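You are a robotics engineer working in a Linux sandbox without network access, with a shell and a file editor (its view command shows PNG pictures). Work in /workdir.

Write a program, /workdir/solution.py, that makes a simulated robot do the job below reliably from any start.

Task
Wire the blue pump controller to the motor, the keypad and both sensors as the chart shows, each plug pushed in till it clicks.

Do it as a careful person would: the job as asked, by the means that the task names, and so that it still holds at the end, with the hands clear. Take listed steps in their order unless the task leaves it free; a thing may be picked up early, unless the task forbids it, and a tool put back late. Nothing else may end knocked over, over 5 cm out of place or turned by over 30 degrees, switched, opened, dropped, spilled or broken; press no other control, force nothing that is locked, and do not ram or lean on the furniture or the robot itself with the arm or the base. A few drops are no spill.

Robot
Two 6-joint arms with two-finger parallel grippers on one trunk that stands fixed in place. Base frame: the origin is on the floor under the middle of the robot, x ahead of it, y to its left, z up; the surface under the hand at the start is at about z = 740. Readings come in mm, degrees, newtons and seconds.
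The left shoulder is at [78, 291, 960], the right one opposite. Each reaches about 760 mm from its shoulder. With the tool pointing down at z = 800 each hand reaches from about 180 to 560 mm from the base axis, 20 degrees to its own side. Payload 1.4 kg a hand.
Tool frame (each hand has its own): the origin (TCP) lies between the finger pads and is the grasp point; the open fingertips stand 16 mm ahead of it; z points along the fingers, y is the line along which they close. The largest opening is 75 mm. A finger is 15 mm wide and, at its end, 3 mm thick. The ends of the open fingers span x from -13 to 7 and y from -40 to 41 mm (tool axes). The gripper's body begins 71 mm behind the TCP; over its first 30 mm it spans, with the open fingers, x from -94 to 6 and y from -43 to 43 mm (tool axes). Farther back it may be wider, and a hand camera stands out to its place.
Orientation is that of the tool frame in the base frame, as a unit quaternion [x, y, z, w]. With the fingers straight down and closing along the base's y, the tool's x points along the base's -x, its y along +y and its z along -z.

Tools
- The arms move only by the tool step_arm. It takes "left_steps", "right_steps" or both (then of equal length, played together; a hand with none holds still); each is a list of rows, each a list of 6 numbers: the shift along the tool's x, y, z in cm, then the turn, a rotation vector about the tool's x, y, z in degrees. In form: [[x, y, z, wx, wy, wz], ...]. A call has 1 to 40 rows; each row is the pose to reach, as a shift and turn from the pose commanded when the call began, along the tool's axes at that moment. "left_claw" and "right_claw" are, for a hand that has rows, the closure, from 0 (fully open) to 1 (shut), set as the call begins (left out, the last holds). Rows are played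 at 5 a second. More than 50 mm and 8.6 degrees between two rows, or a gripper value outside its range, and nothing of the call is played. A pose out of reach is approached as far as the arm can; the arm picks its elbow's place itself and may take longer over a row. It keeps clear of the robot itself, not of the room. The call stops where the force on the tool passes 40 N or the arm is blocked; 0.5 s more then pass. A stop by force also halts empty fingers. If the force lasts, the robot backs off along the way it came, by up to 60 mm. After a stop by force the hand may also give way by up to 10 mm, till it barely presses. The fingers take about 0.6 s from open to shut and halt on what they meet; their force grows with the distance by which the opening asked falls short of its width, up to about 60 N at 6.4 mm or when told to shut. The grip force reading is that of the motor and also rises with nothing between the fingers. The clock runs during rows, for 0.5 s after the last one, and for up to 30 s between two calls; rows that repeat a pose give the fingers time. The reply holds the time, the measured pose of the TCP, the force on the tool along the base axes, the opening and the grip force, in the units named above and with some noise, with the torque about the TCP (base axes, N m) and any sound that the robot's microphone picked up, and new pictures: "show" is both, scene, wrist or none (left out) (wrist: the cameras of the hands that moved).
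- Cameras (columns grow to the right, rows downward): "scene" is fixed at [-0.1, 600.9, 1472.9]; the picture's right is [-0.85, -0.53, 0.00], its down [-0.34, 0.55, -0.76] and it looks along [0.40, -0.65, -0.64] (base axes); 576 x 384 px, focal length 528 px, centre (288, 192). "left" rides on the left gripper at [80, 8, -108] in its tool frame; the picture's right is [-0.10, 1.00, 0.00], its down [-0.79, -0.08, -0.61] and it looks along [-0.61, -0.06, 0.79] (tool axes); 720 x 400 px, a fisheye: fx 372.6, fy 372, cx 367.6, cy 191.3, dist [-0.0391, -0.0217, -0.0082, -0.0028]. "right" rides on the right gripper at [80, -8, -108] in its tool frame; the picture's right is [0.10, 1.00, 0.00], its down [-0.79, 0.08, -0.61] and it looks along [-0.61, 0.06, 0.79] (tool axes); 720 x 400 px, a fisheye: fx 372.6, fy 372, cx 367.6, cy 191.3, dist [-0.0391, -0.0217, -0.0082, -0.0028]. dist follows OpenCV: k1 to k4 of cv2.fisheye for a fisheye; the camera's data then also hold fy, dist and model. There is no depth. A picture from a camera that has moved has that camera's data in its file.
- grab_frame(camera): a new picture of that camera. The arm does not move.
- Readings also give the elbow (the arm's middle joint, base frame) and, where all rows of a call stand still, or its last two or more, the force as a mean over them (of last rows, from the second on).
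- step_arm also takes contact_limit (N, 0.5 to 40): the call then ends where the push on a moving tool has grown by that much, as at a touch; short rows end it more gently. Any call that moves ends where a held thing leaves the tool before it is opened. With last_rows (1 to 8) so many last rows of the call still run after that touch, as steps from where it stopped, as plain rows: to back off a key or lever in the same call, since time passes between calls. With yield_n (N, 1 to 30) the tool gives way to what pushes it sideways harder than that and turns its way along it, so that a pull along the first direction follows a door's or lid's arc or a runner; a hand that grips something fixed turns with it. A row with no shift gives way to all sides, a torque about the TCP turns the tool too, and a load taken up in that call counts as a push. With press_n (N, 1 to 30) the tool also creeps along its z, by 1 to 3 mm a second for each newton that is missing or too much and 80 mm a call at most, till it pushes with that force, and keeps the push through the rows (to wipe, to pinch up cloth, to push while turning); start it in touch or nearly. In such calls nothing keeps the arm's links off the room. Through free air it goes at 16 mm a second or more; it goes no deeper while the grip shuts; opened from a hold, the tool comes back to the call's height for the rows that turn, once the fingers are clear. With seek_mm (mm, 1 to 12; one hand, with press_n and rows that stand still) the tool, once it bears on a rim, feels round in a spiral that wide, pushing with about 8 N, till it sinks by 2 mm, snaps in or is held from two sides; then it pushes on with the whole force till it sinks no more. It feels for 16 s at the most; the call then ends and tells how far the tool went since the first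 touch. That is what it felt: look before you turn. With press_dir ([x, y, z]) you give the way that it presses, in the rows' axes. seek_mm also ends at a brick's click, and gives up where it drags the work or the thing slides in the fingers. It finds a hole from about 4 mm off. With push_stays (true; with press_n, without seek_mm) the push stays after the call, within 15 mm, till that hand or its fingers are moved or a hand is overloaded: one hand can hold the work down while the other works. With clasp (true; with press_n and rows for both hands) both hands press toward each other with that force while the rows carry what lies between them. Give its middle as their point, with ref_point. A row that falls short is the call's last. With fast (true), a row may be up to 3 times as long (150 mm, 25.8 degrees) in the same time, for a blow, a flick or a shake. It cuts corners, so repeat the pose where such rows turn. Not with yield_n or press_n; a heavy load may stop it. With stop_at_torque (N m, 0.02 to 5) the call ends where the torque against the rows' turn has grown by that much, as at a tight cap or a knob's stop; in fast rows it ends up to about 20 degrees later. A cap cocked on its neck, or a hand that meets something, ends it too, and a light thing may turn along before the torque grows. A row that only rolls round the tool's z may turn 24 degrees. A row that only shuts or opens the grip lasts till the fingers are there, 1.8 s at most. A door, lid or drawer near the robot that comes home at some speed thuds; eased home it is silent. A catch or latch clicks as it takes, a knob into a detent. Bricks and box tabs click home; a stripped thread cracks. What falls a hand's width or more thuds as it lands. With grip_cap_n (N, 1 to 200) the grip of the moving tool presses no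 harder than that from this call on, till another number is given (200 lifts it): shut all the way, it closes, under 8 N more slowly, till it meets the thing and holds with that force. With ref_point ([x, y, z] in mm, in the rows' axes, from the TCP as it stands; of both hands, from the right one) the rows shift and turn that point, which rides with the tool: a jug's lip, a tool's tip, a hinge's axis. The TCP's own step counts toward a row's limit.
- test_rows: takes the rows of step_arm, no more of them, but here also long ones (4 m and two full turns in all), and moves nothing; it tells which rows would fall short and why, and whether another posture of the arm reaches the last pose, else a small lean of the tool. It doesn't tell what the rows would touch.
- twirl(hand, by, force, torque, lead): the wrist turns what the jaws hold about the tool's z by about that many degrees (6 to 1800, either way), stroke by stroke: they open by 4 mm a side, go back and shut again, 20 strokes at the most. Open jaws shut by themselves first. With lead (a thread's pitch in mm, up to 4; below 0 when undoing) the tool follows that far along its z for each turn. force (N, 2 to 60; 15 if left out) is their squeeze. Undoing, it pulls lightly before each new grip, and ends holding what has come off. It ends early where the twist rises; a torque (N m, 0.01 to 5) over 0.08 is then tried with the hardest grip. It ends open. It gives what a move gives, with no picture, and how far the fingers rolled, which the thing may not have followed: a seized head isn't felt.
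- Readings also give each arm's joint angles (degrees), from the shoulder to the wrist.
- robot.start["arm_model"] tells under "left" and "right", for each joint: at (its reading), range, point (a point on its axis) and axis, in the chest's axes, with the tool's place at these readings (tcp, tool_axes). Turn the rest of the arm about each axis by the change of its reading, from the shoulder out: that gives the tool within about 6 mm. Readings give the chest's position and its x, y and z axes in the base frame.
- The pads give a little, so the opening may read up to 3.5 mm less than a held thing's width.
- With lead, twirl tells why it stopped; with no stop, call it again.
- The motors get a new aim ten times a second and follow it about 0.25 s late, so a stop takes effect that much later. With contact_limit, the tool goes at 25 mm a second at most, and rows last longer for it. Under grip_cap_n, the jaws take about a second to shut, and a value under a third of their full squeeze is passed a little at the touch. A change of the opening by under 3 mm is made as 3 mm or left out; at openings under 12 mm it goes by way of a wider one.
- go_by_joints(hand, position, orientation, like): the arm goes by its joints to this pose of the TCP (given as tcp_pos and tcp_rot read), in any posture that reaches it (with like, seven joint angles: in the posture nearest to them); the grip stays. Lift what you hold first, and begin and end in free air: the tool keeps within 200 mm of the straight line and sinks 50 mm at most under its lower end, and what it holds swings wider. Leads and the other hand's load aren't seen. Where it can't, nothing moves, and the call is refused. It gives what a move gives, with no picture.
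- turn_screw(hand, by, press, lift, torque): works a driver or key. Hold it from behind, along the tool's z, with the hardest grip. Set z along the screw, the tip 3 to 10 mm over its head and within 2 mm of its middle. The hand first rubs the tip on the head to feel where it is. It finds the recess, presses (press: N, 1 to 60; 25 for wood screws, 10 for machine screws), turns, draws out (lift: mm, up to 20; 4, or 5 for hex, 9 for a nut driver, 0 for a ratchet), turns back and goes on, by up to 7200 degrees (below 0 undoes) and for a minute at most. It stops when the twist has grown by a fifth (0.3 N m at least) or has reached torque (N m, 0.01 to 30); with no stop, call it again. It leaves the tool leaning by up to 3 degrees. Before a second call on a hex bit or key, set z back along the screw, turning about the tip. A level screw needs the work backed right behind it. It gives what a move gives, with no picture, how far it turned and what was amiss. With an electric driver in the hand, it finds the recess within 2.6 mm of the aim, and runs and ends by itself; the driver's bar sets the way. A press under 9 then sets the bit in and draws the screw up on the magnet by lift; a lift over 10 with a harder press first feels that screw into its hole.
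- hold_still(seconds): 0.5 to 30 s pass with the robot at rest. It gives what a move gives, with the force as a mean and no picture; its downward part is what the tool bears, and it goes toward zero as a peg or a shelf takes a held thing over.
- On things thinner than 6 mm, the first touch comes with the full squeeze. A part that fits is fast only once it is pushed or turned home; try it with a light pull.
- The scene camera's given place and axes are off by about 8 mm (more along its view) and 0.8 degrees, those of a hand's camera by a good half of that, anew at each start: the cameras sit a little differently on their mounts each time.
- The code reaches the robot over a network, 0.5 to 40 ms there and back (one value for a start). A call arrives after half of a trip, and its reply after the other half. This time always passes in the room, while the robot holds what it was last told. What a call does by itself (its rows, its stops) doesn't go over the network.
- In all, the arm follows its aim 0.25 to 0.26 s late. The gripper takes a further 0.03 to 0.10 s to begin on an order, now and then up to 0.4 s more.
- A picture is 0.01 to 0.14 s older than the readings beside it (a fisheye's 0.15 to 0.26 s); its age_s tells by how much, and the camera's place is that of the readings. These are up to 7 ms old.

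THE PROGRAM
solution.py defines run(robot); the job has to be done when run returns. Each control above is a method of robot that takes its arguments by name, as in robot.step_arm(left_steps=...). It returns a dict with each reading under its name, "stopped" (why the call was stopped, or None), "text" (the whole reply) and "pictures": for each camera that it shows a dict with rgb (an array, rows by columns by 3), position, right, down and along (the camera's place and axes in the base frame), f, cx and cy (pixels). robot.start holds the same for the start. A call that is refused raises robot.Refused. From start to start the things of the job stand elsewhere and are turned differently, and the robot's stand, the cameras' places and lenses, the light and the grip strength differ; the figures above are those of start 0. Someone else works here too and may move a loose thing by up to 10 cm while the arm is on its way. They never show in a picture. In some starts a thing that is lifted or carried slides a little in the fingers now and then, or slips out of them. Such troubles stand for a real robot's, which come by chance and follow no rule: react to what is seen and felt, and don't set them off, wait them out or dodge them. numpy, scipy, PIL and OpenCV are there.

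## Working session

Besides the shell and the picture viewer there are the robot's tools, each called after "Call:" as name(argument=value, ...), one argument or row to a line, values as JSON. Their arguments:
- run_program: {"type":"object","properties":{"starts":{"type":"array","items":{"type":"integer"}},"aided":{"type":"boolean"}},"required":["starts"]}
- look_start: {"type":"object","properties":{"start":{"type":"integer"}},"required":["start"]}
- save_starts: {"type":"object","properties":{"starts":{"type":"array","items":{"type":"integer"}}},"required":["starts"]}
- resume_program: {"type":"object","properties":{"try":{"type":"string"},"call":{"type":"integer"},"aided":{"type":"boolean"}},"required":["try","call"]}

Start 0 reads:
t: 0.0
left_tcp_pos: [295.4, 154.0, 1011.3]
left_tcp_rot: [0.003, 1.0, -0.002, 0.0]
left_force: [-0.3, 0.1, -1.6]
left_moment: [-0.01, 0.02, 0.01]
left_opening: 75.1
left_finger_force: 0.0
left_joint angles: [27.5, 9.7, 0.0, 86.9, 83.3, 89.8, 27.3]
left_elbow: [116.8, 270.1, 1220.1]
right_tcp_pos: [311.0, -121.2, 989.6]
right_tcp_rot: [-0.002, 1.0, 0.0, 0.002]
right_force: [-0.7, -0.9, -0.3]
right_moment: [-0.01, 0.0, 0.0]
right_opening: 75.1
right_finger_force: 0.1
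right_joint angles: [31.3, 16.0, 0.0, 84.1, 79.7, 90.1, 31.1]
right_elbow: [139.1, -252.0, 1214.0]
chest position: [-0.1, -0.0, 960.1]
chest axes: [[1.0, -0.0002, 0.0], [0.0002, 1.0, 0.0], [0.0, 0.0, 1.0]]
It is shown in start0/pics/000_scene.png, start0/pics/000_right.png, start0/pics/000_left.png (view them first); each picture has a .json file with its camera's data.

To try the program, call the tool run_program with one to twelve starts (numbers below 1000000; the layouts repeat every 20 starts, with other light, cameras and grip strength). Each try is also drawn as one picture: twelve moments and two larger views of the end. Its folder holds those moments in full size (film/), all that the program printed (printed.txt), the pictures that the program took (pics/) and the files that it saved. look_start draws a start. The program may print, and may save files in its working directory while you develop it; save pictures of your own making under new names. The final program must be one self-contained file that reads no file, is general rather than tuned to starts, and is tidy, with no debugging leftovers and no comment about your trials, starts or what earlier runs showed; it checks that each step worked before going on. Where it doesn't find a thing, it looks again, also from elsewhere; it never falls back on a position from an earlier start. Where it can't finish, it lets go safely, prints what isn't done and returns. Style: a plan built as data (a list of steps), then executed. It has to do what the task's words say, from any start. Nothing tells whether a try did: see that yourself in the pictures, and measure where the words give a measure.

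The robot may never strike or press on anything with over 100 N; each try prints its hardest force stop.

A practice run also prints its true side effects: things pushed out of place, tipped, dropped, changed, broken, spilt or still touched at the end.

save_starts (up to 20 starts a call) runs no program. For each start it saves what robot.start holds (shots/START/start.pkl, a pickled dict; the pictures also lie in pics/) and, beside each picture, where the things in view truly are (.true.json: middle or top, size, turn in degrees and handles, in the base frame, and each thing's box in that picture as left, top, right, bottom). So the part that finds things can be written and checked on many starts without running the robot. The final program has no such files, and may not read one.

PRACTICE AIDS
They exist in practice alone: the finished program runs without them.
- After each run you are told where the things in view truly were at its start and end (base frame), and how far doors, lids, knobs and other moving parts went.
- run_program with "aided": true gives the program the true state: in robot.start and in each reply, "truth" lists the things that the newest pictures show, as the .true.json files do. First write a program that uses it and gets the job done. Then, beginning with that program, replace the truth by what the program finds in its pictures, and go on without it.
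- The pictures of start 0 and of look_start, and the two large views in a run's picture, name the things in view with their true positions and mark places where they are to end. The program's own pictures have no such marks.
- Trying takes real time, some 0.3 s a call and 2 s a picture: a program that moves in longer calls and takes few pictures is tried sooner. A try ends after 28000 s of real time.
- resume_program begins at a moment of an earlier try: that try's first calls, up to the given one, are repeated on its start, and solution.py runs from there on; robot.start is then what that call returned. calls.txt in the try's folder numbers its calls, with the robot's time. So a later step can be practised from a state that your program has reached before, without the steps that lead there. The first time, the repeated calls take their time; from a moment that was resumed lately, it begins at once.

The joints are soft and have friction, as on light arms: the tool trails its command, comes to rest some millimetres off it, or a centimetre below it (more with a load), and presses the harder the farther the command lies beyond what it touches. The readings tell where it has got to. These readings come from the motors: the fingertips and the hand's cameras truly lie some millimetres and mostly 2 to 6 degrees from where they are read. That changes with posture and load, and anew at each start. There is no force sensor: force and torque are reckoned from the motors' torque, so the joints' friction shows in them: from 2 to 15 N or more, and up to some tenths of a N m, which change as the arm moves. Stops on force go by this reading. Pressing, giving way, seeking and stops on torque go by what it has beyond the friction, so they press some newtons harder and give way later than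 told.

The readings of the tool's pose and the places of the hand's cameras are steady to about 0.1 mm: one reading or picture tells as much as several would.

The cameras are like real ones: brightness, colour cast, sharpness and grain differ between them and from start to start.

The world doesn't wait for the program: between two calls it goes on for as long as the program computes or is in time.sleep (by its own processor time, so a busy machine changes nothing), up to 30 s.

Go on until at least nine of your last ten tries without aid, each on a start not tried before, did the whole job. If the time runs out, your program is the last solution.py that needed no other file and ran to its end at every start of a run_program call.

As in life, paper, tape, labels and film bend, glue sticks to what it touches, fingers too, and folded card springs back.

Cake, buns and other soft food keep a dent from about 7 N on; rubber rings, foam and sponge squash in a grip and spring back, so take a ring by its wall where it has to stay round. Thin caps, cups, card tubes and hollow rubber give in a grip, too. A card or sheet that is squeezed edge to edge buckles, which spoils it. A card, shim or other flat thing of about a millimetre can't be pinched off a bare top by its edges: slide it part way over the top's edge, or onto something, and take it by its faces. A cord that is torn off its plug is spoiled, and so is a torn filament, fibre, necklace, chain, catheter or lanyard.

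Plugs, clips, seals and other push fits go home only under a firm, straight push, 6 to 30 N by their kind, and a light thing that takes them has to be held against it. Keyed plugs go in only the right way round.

```bash
cd /workdir; ls -laR . | head -50; cat start0/pics/*.json; nproc; free -g; python3 -V; pip list 2>/dev/null
```

```text
.:
total 16
drwxr-xr-x  4 agent agent 4096 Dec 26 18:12 .
drwxr-xr-x 22 root  root  4096 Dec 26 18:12 ..
drwxr-xr-x  2 agent agent 4096 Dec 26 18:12 pics
drwxr-xr-x  3 agent agent 4096 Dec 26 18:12 start0

./pics:
total 8
drwxr-xr-x 2 agent agent 4096 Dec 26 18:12 .
drwxr-xr-x 4 agent agent 4096 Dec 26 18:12 ..

./start0:
total 12
drwxr-xr-x 3 agent agent 4096 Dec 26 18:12 .
drwxr-xr-x 4 agent agent 4096 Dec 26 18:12 ..
drwxr-xr-x 2 agent agent 4096 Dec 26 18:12 pics

./start0/pics:
total 1188
drwxr-xr-x 2 agent agent   4096 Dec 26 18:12 .
drwxr-xr-x 3 agent agent   4096 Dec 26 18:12 ..
-rw-r--r-- 1 agent agent    277 Jan  1  1970 000_left.json
-rw-r--r-- 1 agent agent 405962 Jan  1  1970 000_left.png
-rw-r--r-- 1 agent agent    276 Jan  1  1970 000_right.json
-rw-r--r-- 1 agent agent 424128 Jan  1  1970 000_right.png
-rw-r--r-- 1 agent agent    196 Jan  1  1970 000_scene.json
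-rw-r--r-- 1 agent agent 358830 Jan  1  1970 000_scene.png
{"position": [215.1, 162.3, 1118.3], "right": [0.1007, 0.9949, -0.0027], "down": [0.7864, -0.0779, 0.6127], "along": [0.6094, -0.0639, -0.7903], "f": 372.6, "cx": 367.6, "cy": 191.3, "fy": 372.0, "dist": [-0.0391, -0.0217, -0.0082, -0.0028], "model": "fisheye", "age_s": 0.179}{"position": [230.6, -129.6, 1096.2], "right": [-0.1025, 0.9947, 0.0005], "down": [0.7841, 0.0806, 0.6154], "along": [0.6122, 0.0635, -0.7882], "f": 372.6, "cx": 367.6, "cy": 191.3, "fy": 372.0, "dist": [-0.0391, -0.0217, -0.0082, -0.0028], "model": "fisheye", "age_s": 0.199}{"position": [-0.1, 600.9, 1472.9], "right": [-0.8491, -0.5282, 0.0], "down": [-0.3405, 0.5474, -0.7644], "along": [0.4038, -0.6491, -0.6447], "f": 527.5, "cx": 288.0, "cy": 192.0, "age_s": 0.032}2
               total        used        free      shared  buff/cache   available
Mem:               3           0           3           0           0           3
Swap:              0           0           0
Python 3.13.15
```

View /workdir/start0/pics/000_scene.png

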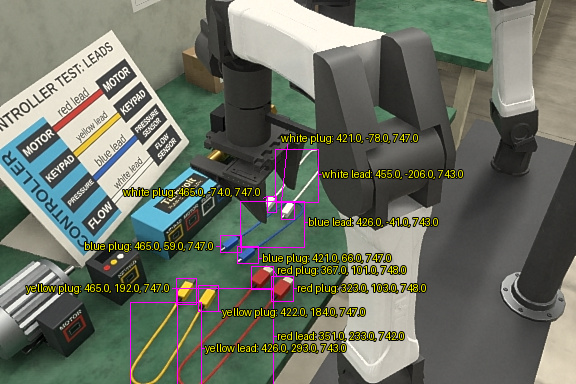

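View /workdir/start0/pics/000_left.png

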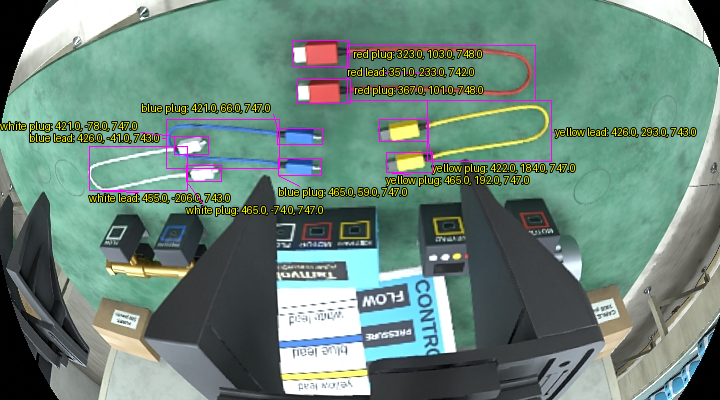

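View /workdir/start0/pics/000_right.png

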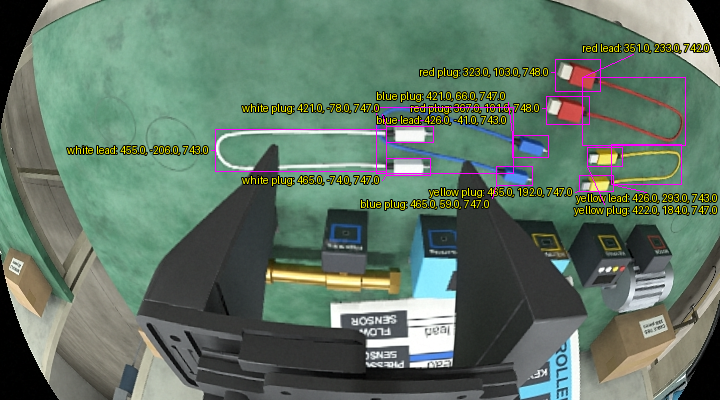

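Call:
save_starts(
  starts=[0,1,2,3,4,5,6,7,8,9,10,11,12,13,14,15,16,17,18,19],
)

```text
shots/0: start.pkl, pics/000_scene.true.json, pics/000_right.true.json, pics/000_left.true.json
shots/1: start.pkl, pics/000_scene.true.json, pics/000_right.true.json, pics/000_left.true.json
shots/2: start.pkl, pics/000_scene.true.json, pics/000_right.true.json, pics/000_left.true.json
shots/3: start.pkl, pics/000_scene.true.json, pics/000_right.true.json, pics/000_left.true.json
shots/4: start.pkl, pics/000_scene.true.json, pics/000_right.true.json, pics/000_left.true.json
shots/5: start.pkl, pics/000_scene.true.json, pics/000_right.true.json, pics/000_left.true.json
shots/6: start.pkl, pics/000_scene.true.json, pics/000_right.true.json, pics/000_left.true.json
shots/7: start.pkl, pics/000_scene.true.json, pics/000_right.true.json, pics/000_left.true.json
shots/8: start.pkl, pics/000_scene.true.json, pics/000_right.true.json, pics/000_left.true.json
shots/9: start.pkl, pics/000_scene.true.json, pics/000_right.true.json, pics/000_left.true.json
shots/10: start.pkl, pics/000_scene.true.json, pics/000_right.true.json, pics/000_left.true.json
shots/11: start.pkl, pics/000_scene.true.json, pics/000_right.true.json, pics/000_left.true.json
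shots/12: start.pkl, pics/000_scene.true.json, pics/000_right.true.json, pics/000_left.true.json
shots/13: start.pkl, pics/000_scene.true.json, pics/000_right.true.json, pics/000_left.true.json
shots/14: start.pkl, pics/000_scene.true.json, pics/000_right.true.json, pics/000_left.true.json
shots/15: start.pkl, pics/000_scene.true.json, pics/000_right.true.json, pics/000_left.true.json
shots/16: start.pkl, pics/000_scene.true.json, pics/000_right.true.json, pics/000_left.true.json
shots/17: start.pkl, pics/000_scene.true.json, pics/000_right.true.json, pics/000_left.true.json
shots/18: start.pkl, pics/000_scene.true.json, pics/000_right.true.json, pics/000_left.true.json
shots/19: start.pkl, pics/000_scene.true.json, pics/000_right.true.json, pics/000_left.true.json
```

```bash
cd /workdir; ls -R shots/0; cat shots/0/pics/000_left.true.json; echo; cat shots/0/pics/000_scene.true.json; echo; python3 -c "
import pickle
s=pickle.load(open('shots/0/start.pkl','rb'))
for k,v in s.items():
    if k=='pictures':
        for c,p in v.items(): print(c,{a:(b if a!='rgb' else b.shape) for a,b in p.items()})
    else: print(k,':',v)
"
```

```text
shots/0:
pics
start.pkl

shots/0/pics:
000_left.json
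000_left.png
000_left.true.json
000_right.json
000_right.png
000_right.true.json
000_scene.json
000_scene.png
000_scene.true.json
{"time_s": 0.0, "things": [{"name": "red lead", "centre": [351.0, 233.0, 742.0], "corners": [[372.0, 321.0, 742.0], [338.0, 323.0, 742.0], [324.0, 128.0, 748.0], [368.0, 126.0, 748.0]], "top_z": 748.0, "box": [347, 45, 535, 100]}, {"name": "red plug", "centre": [323.0, 103.0, 748.0], "size": [22.0, 16.0, 54.0], "yaw": 177.0, "tilt": 90, "foot_top_z": [740.0, 756.0], "box": [292, 40, 349, 66]}, {"name": "red plug", "centre": [367.0, 101.0, 748.0], "size": [22.0, 16.0, 54.0], "yaw": 177.0, "tilt": 90, "foot_top_z": [740.0, 756.0], "box": [297, 79, 350, 103]}, {"name": "yellow lead", "centre": [426.0, 293.0, 743.0], "corners": [[461.0, 217.0, 747.0], [432.0, 360.0, 742.0], [398.0, 354.0, 742.0], [417.0, 209.0, 747.0]], "top_z": 747.0, "box": [427, 100, 551, 161]}, {"name": "yellow plug", "centre": [422.0, 184.0, 747.0], "size": [16.0, 14.0, 55.0], "yaw": -170.0, "tilt": 90, "foot_top_z": [740.0, 754.0], "box": [379, 119, 428, 141]}, {"name": "yellow plug", "centre": [465.0, 192.0, 747.0], "size": [16.0, 14.0, 55.0], "yaw": -170.0, "tilt": 90, "foot_top_z": [740.0, 754.0], "box": [386, 152, 432, 172]}, {"name": "blue lead", "centre": [426.0, -41.0, 743.0], "corners": [[461.0, 36.0, 747.0], [418.0, 43.0, 747.0], [399.0, -102.0, 742.0], [432.0, -107.0, 742.0]], "top_z": 747.0, "box": [166, 119, 279, 168]}, {"name": "blue plug", "centre": [421.0, 66.0, 747.0], "size": [14.0, 14.0, 52.0], "yaw": -9.0, "tilt": 90, "foot_top_z": [740.0, 754.0], "box": [277, 128, 322, 144]}, {"name": "blue plug", "centre": [465.0, 59.0, 747.0], "size": [14.0, 14.0, 52.0], "yaw": -10.0, "tilt": 90, "foot_top_z": [740.0, 754.0], "box": [278, 158, 321, 175]}, {"name": "white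 lead", "centre": [455.0, -206.0, 743.0], "corners": [[480.0, -293.0, 742.0], [467.0, -98.0, 747.0], [423.0, -102.0, 748.0], [446.0, -296.0, 742.0]], "top_z": 748.0, "box": [89, 146, 187, 190]}, {"name": "white plug", "centre": [421.0, -78.0, 747.0], "size": [14.0, 14.0, 52.0], "yaw": 6.0, "tilt": 89, "foot_top_z": [740.0, 755.0], "box": [174, 136, 208, 154]}, {"name": "white plug", "centre": [465.0, -74.0, 747.0], "size": [14.0, 14.0, 52.0], "yaw": 5.0, "tilt": 90, "foot_top_z": [740.0, 754.0], "box": [186, 165, 221, 181]}]}
{"time_s": 0.0, "things": [{"name": "red lead", "centre": [351.0, 233.0, 742.0], "corners": [[372.0, 321.0, 742.0], [338.0, 323.0, 742.0], [324.0, 128.0, 748.0], [368.0, 126.0, 748.0]], "top_z": 748.0, "box": [177, 288, 273, 384]}, {"name": "red plug", "centre": [323.0, 103.0, 748.0], "size": [22.0, 16.0, 54.0], "yaw": 177.0, "tilt": 90, "foot_top_z": [740.0, 756.0], "box": [271, 276, 293, 301]}, {"name": "red plug", "centre": [367.0, 101.0, 748.0], "size": [22.0, 16.0, 54.0], "yaw": 177.0, "tilt": 90, "foot_top_z": [740.0, 756.0], "box": [251, 266, 273, 289]}, {"name": "yellow lead", "centre": [426.0, 293.0, 743.0], "corners": [[461.0, 217.0, 747.0], [432.0, 360.0, 742.0], [398.0, 354.0, 742.0], [417.0, 209.0, 747.0]], "top_z": 747.0, "box": [130, 302, 201, 384]}, {"name": "yellow plug", "centre": [422.0, 184.0, 747.0], "size": [16.0, 14.0, 55.0], "yaw": -170.0, "tilt": 90, "foot_top_z": [740.0, 754.0], "box": [198, 285, 218, 311]}, {"name": "yellow plug", "centre": [465.0, 192.0, 747.0], "size": [16.0, 14.0, 55.0], "yaw": -170.0, "tilt": 90, "foot_top_z": [740.0, 754.0], "box": [176, 278, 196, 304]}, {"name": "blue lead", "centre": [426.0, -41.0, 743.0], "corners": [[461.0, 36.0, 747.0], [418.0, 43.0, 747.0], [399.0, -102.0, 742.0], [432.0, -107.0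, 742.0]], "top_z": 747.0, "box": [240, 201, 304, 247]}, {"name": "blue plug", "centre": [421.0, 66.0, 747.0], "size": [14.0, 14.0, 52.0], "yaw": -9.0, "tilt": 90, "foot_top_z": [740.0, 754.0], "box": [237, 246, 258, 263]}, {"name": "blue plug", "centre": [465.0, 59.0, 747.0], "size": [14.0, 14.0, 52.0], "yaw": -10.0, "tilt": 90, "foot_top_z": [740.0, 754.0], "box": [220, 235, 241, 252]}, {"name": "white lead", "centre": [455.0, -206.0, 743.0], "corners": [[480.0, -293.0, 742.0], [467.0, -98.0, 747.0], [423.0, -102.0, 748.0], [446.0, -296.0, 742.0]], "top_z": 748.0, "box": [275, 149, 318, 202]}, {"name": "white plug", "centre": [421.0, -78.0, 747.0], "size": [14.0, 14.0, 52.0], "yaw": 6.0, "tilt": 89, "foot_top_z": [740.0, 755.0], "box": [281, 201, 294, 219]}, {"name": "white plug", "centre": [465.0, -74.0, 747.0], "size": [14.0, 14.0, 52.0], "yaw": 5.0, "tilt": 90, "foot_top_z": [740.0, 754.0], "box": [267, 196, 276, 212]}]}
stopped : None
text : t: 0.0
left_tcp_pos: [295.4, 154.0, 1011.3]
left_tcp_rot: [0.003, 1.0, -0.002, 0.0]
left_force: [-0.3, 0.1, -1.6]
left_moment: [-0.01, 0.02, 0.01]
left_opening: 75.1
left_finger_force: 0.0
left_joint angles: [27.5, 9.7, 0.0, 86.9, 83.3, 89.8, 27.3]
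left_elbow: [116.8, 270.1, 1220.1]
right_tcp_pos: [311.0, -121.2, 989.6]
right_tcp_rot: [-0.002, 1.0, 0.0, 0.002]
right_force: [-0.7, -0.9, -0.3]
right_moment: [-0.01, 0.0, 0.0]
right_opening: 75.1
right_finger_force: 0.1
right_joint angles: [31.3, 16.0, 0.0, 84.1, 79.7, 90.1, 31.1]
right_elbow: [139.1, -252.0, 1214.0]
chest position: [-0.1, -0.0, 960.1]
chest axes: [[1.0, -0.0002, 0.0], [0.0002, 1.0, 0.0], [0.0, 0.0, 1.0]]
t : 0.0
left_tcp_pos : [295.4, 154.0, 1011.3]
left_tcp_rot : [0.003, 1.0, -0.002, 0.0]
left_force : [-0.3, 0.1, -1.6]
left_moment : [-0.01, 0.02, 0.01]
left_opening : 75.1
left_finger_force : 0.0
left_joint angles : [27.5, 9.7, 0.0, 86.9, 83.3, 89.8, 27.3]
left_elbow : [116.8, 270.1, 1220.1]
right_tcp_pos : [311.0, -121.2, 989.6]
right_tcp_rot : [-0.002, 1.0, 0.0, 0.002]
right_force : [-0.7, -0.9, -0.3]
right_moment : [-0.01, 0.0, 0.0]
right_opening : 75.1
right_finger_force : 0.1
right_joint angles : [31.3, 16.0, 0.0, 84.1, 79.7, 90.1, 31.1]
right_elbow : [139.1, -252.0, 1214.0]
chest position : [-0.1, -0.0, 960.1]
chest axes : [[1.0, -0.0002, 0.0], [0.0002, 1.0, 0.0], [0.0, 0.0, 1.0]]
scene {'position': array([-1.0000e-01,  6.0090e+02,  1.4729e+03]), 'right': array([-0.8491, -0.5282,  0.    ]), 'down': array([-0.3405,  0.5474, -0.7644]), 'along': array([ 0.4038, -0.6491, -0.6447]), 'f': 527.5, 'cx': 288.0, 'cy': 192.0, 'age_s': 0.032, 'rgb': (384, 576, 3)}
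right {'position': array([ 230.6, -129.6, 1096.2]), 'right': array([-1.025e-01,  9.947e-01,  5.000e-04]), 'down': array([0.7841, 0.0806, 0.6154]), 'along': array([ 0.6122,  0.0635, -0.7882]), 'f': 372.6, 'cx': 367.6, 'cy': 191.3, 'fy': 372.0, 'dist': array([-0.0391, -0.0217, -0.0082, -0.0028]), 'model': 'fisheye', 'age_s': 0.199, 'rgb': (400, 720, 3)}
left {'position': array([ 215.1,  162.3, 1118.3]), 'right': array([ 0.1007,  0.9949, -0.0027]), 'down': array([ 0.7864, -0.0779,  0.6127]), 'along': array([ 0.6094, -0.0639, -0.7903]), 'f': 372.6, 'cx': 367.6, 'cy': 191.3, 'fy': 372.0, 'dist': array([-0.0391, -0.0217, -0.0082, -0.0028]), 'model': 'fisheye', 'age_s': 0.179, 'rgb': (400, 720, 3)}
arm_model : {'left': {'at': [27.54, 9.71, 0.0, 86.88, 83.3, 89.83, 27.29], 'range': [[-148.0, 173.0], [-88.0, 118.0], [0.0, 0.0], [2.0, 175.0], [-88.0, 88.0], [2.0, 178.0], [-118.0, 118.0]], 'point': [[60.0, 300.0, -40.9], [77.7, 290.7, 0.0], [77.7, 290.7, 0.0], [117.2, 270.1, 260.2], [339.1, 154.4, 291.7], [374.3, 136.1, 217.8], [339.3, 154.3, 182.4]], 'axis': [[0.0, 0.0, -1.0], [0.4624, 0.8867, 0.0], [0.0, 0.0, 0.0], [0.4624, 0.8867, 0.0], [0.4624, 0.8867, 0.0], [0.8867, -0.4624, 0.002], [-0.0004, 0.0035, 1.0]], 'slides': [False, False, False, False, False, False, False], 'tcp': [295.3, 154.0, 51.4], 'tool_axes': [[-1.0, 0.0043, -0.0004], [0.0043, 1.0, -0.0035], [0.0004, -0.0035, -1.0]]}, 'right': {'at': [31.3, 15.95, 0.0, 84.12, 79.72, 90.12, 31.08], 'range': [[-148.0, 173.0], [-88.0, 118.0], [0.0, 0.0], [2.0, 175.0], [-88.0, 88.0], [2.0, 178.0], [-118.0, 118.0]], 'point': [[60.0, -300.0, -40.9], [77.1, -289.6, 0.0], [77.1, -289.6, 0.0], [139.1, -251.9, 253.8], [354.2, -121.1, 270.1], [388.2, -100.5, 196.2], [354.6, -121.0, 160.8]], 'axis': [[0.0, 0.0, 1.0], [-0.5195, 0.8545, 0.0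], [0.0, 0.0, 0.0], [-0.5195, 0.8545, 0.0], [-0.5195, 0.8545, 0.0], [-0.8545, -0.5195, -0.0037], [0.0042, 0.0002, -1.0]], 'slides': [False, False, False, False, False, False, False], 'tcp': [311.1, -121.2, 29.6], 'tool_axes': [[-1.0, -0.0038, -0.0042], [-0.0038, 1.0, 0.0002], [0.0042, 0.0002, -1.0]]}}
```

```bash
cd /workdir; mkdir -p tmp; cat > mont.py <<'E'
import sys,cv2,numpy as np
def mont(files,cols,out,scale=1.0,labels=None):
    ims=[cv2.imread(f) if isinstance(f,str) else f for f in files]
    if scale!=1: ims=[cv2.resize(i,None,fx=scale,fy=scale,interpolation=cv2.INTER_CUBIC if scale>1 else cv2.INTER_AREA) for i in ims]
    h=max(i.shape[0] for i in ims); w=max(i.shape[1] for i in ims)
    rows=(len(ims)+cols-1)//cols
    M=np.zeros((rows*h,cols*w,3),np.uint8)
    for k,i in enumerate(ims):
        r,c=divmod(k,cols); M[r*h:r*h+i.shape[0],c*w:c*w+i.shape[1]]=i
        if labels: cv2.putText(M,str(labels[k]),(c*w+4,r*h+16),cv2.FONT_HERSHEY_SIMPLEX,0.5,(255,0,255),2)
    cv2.imwrite(out,M)
if __name__=='__main__':
    mont(sys.argv[4:],int(sys.argv[1]),sys.argv[2],float(sys.argv[3]),[f.split('/')[-1][:-4] for f in sys.argv[4:]])
E
python3 -c "
from mont import *
mont([f'shots/{i}/pics/000_scene.png' for i in range(9)],3,'tmp/a.png',1,list(range(9)))
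mont([f'shots/{i}/pics/000_{c}.png' for i in range(4) for c in ('right','left')],2,'tmp/b.png',1,[i for i in range(4) for c in 'ab'])
"
```

```text
(no output)
```

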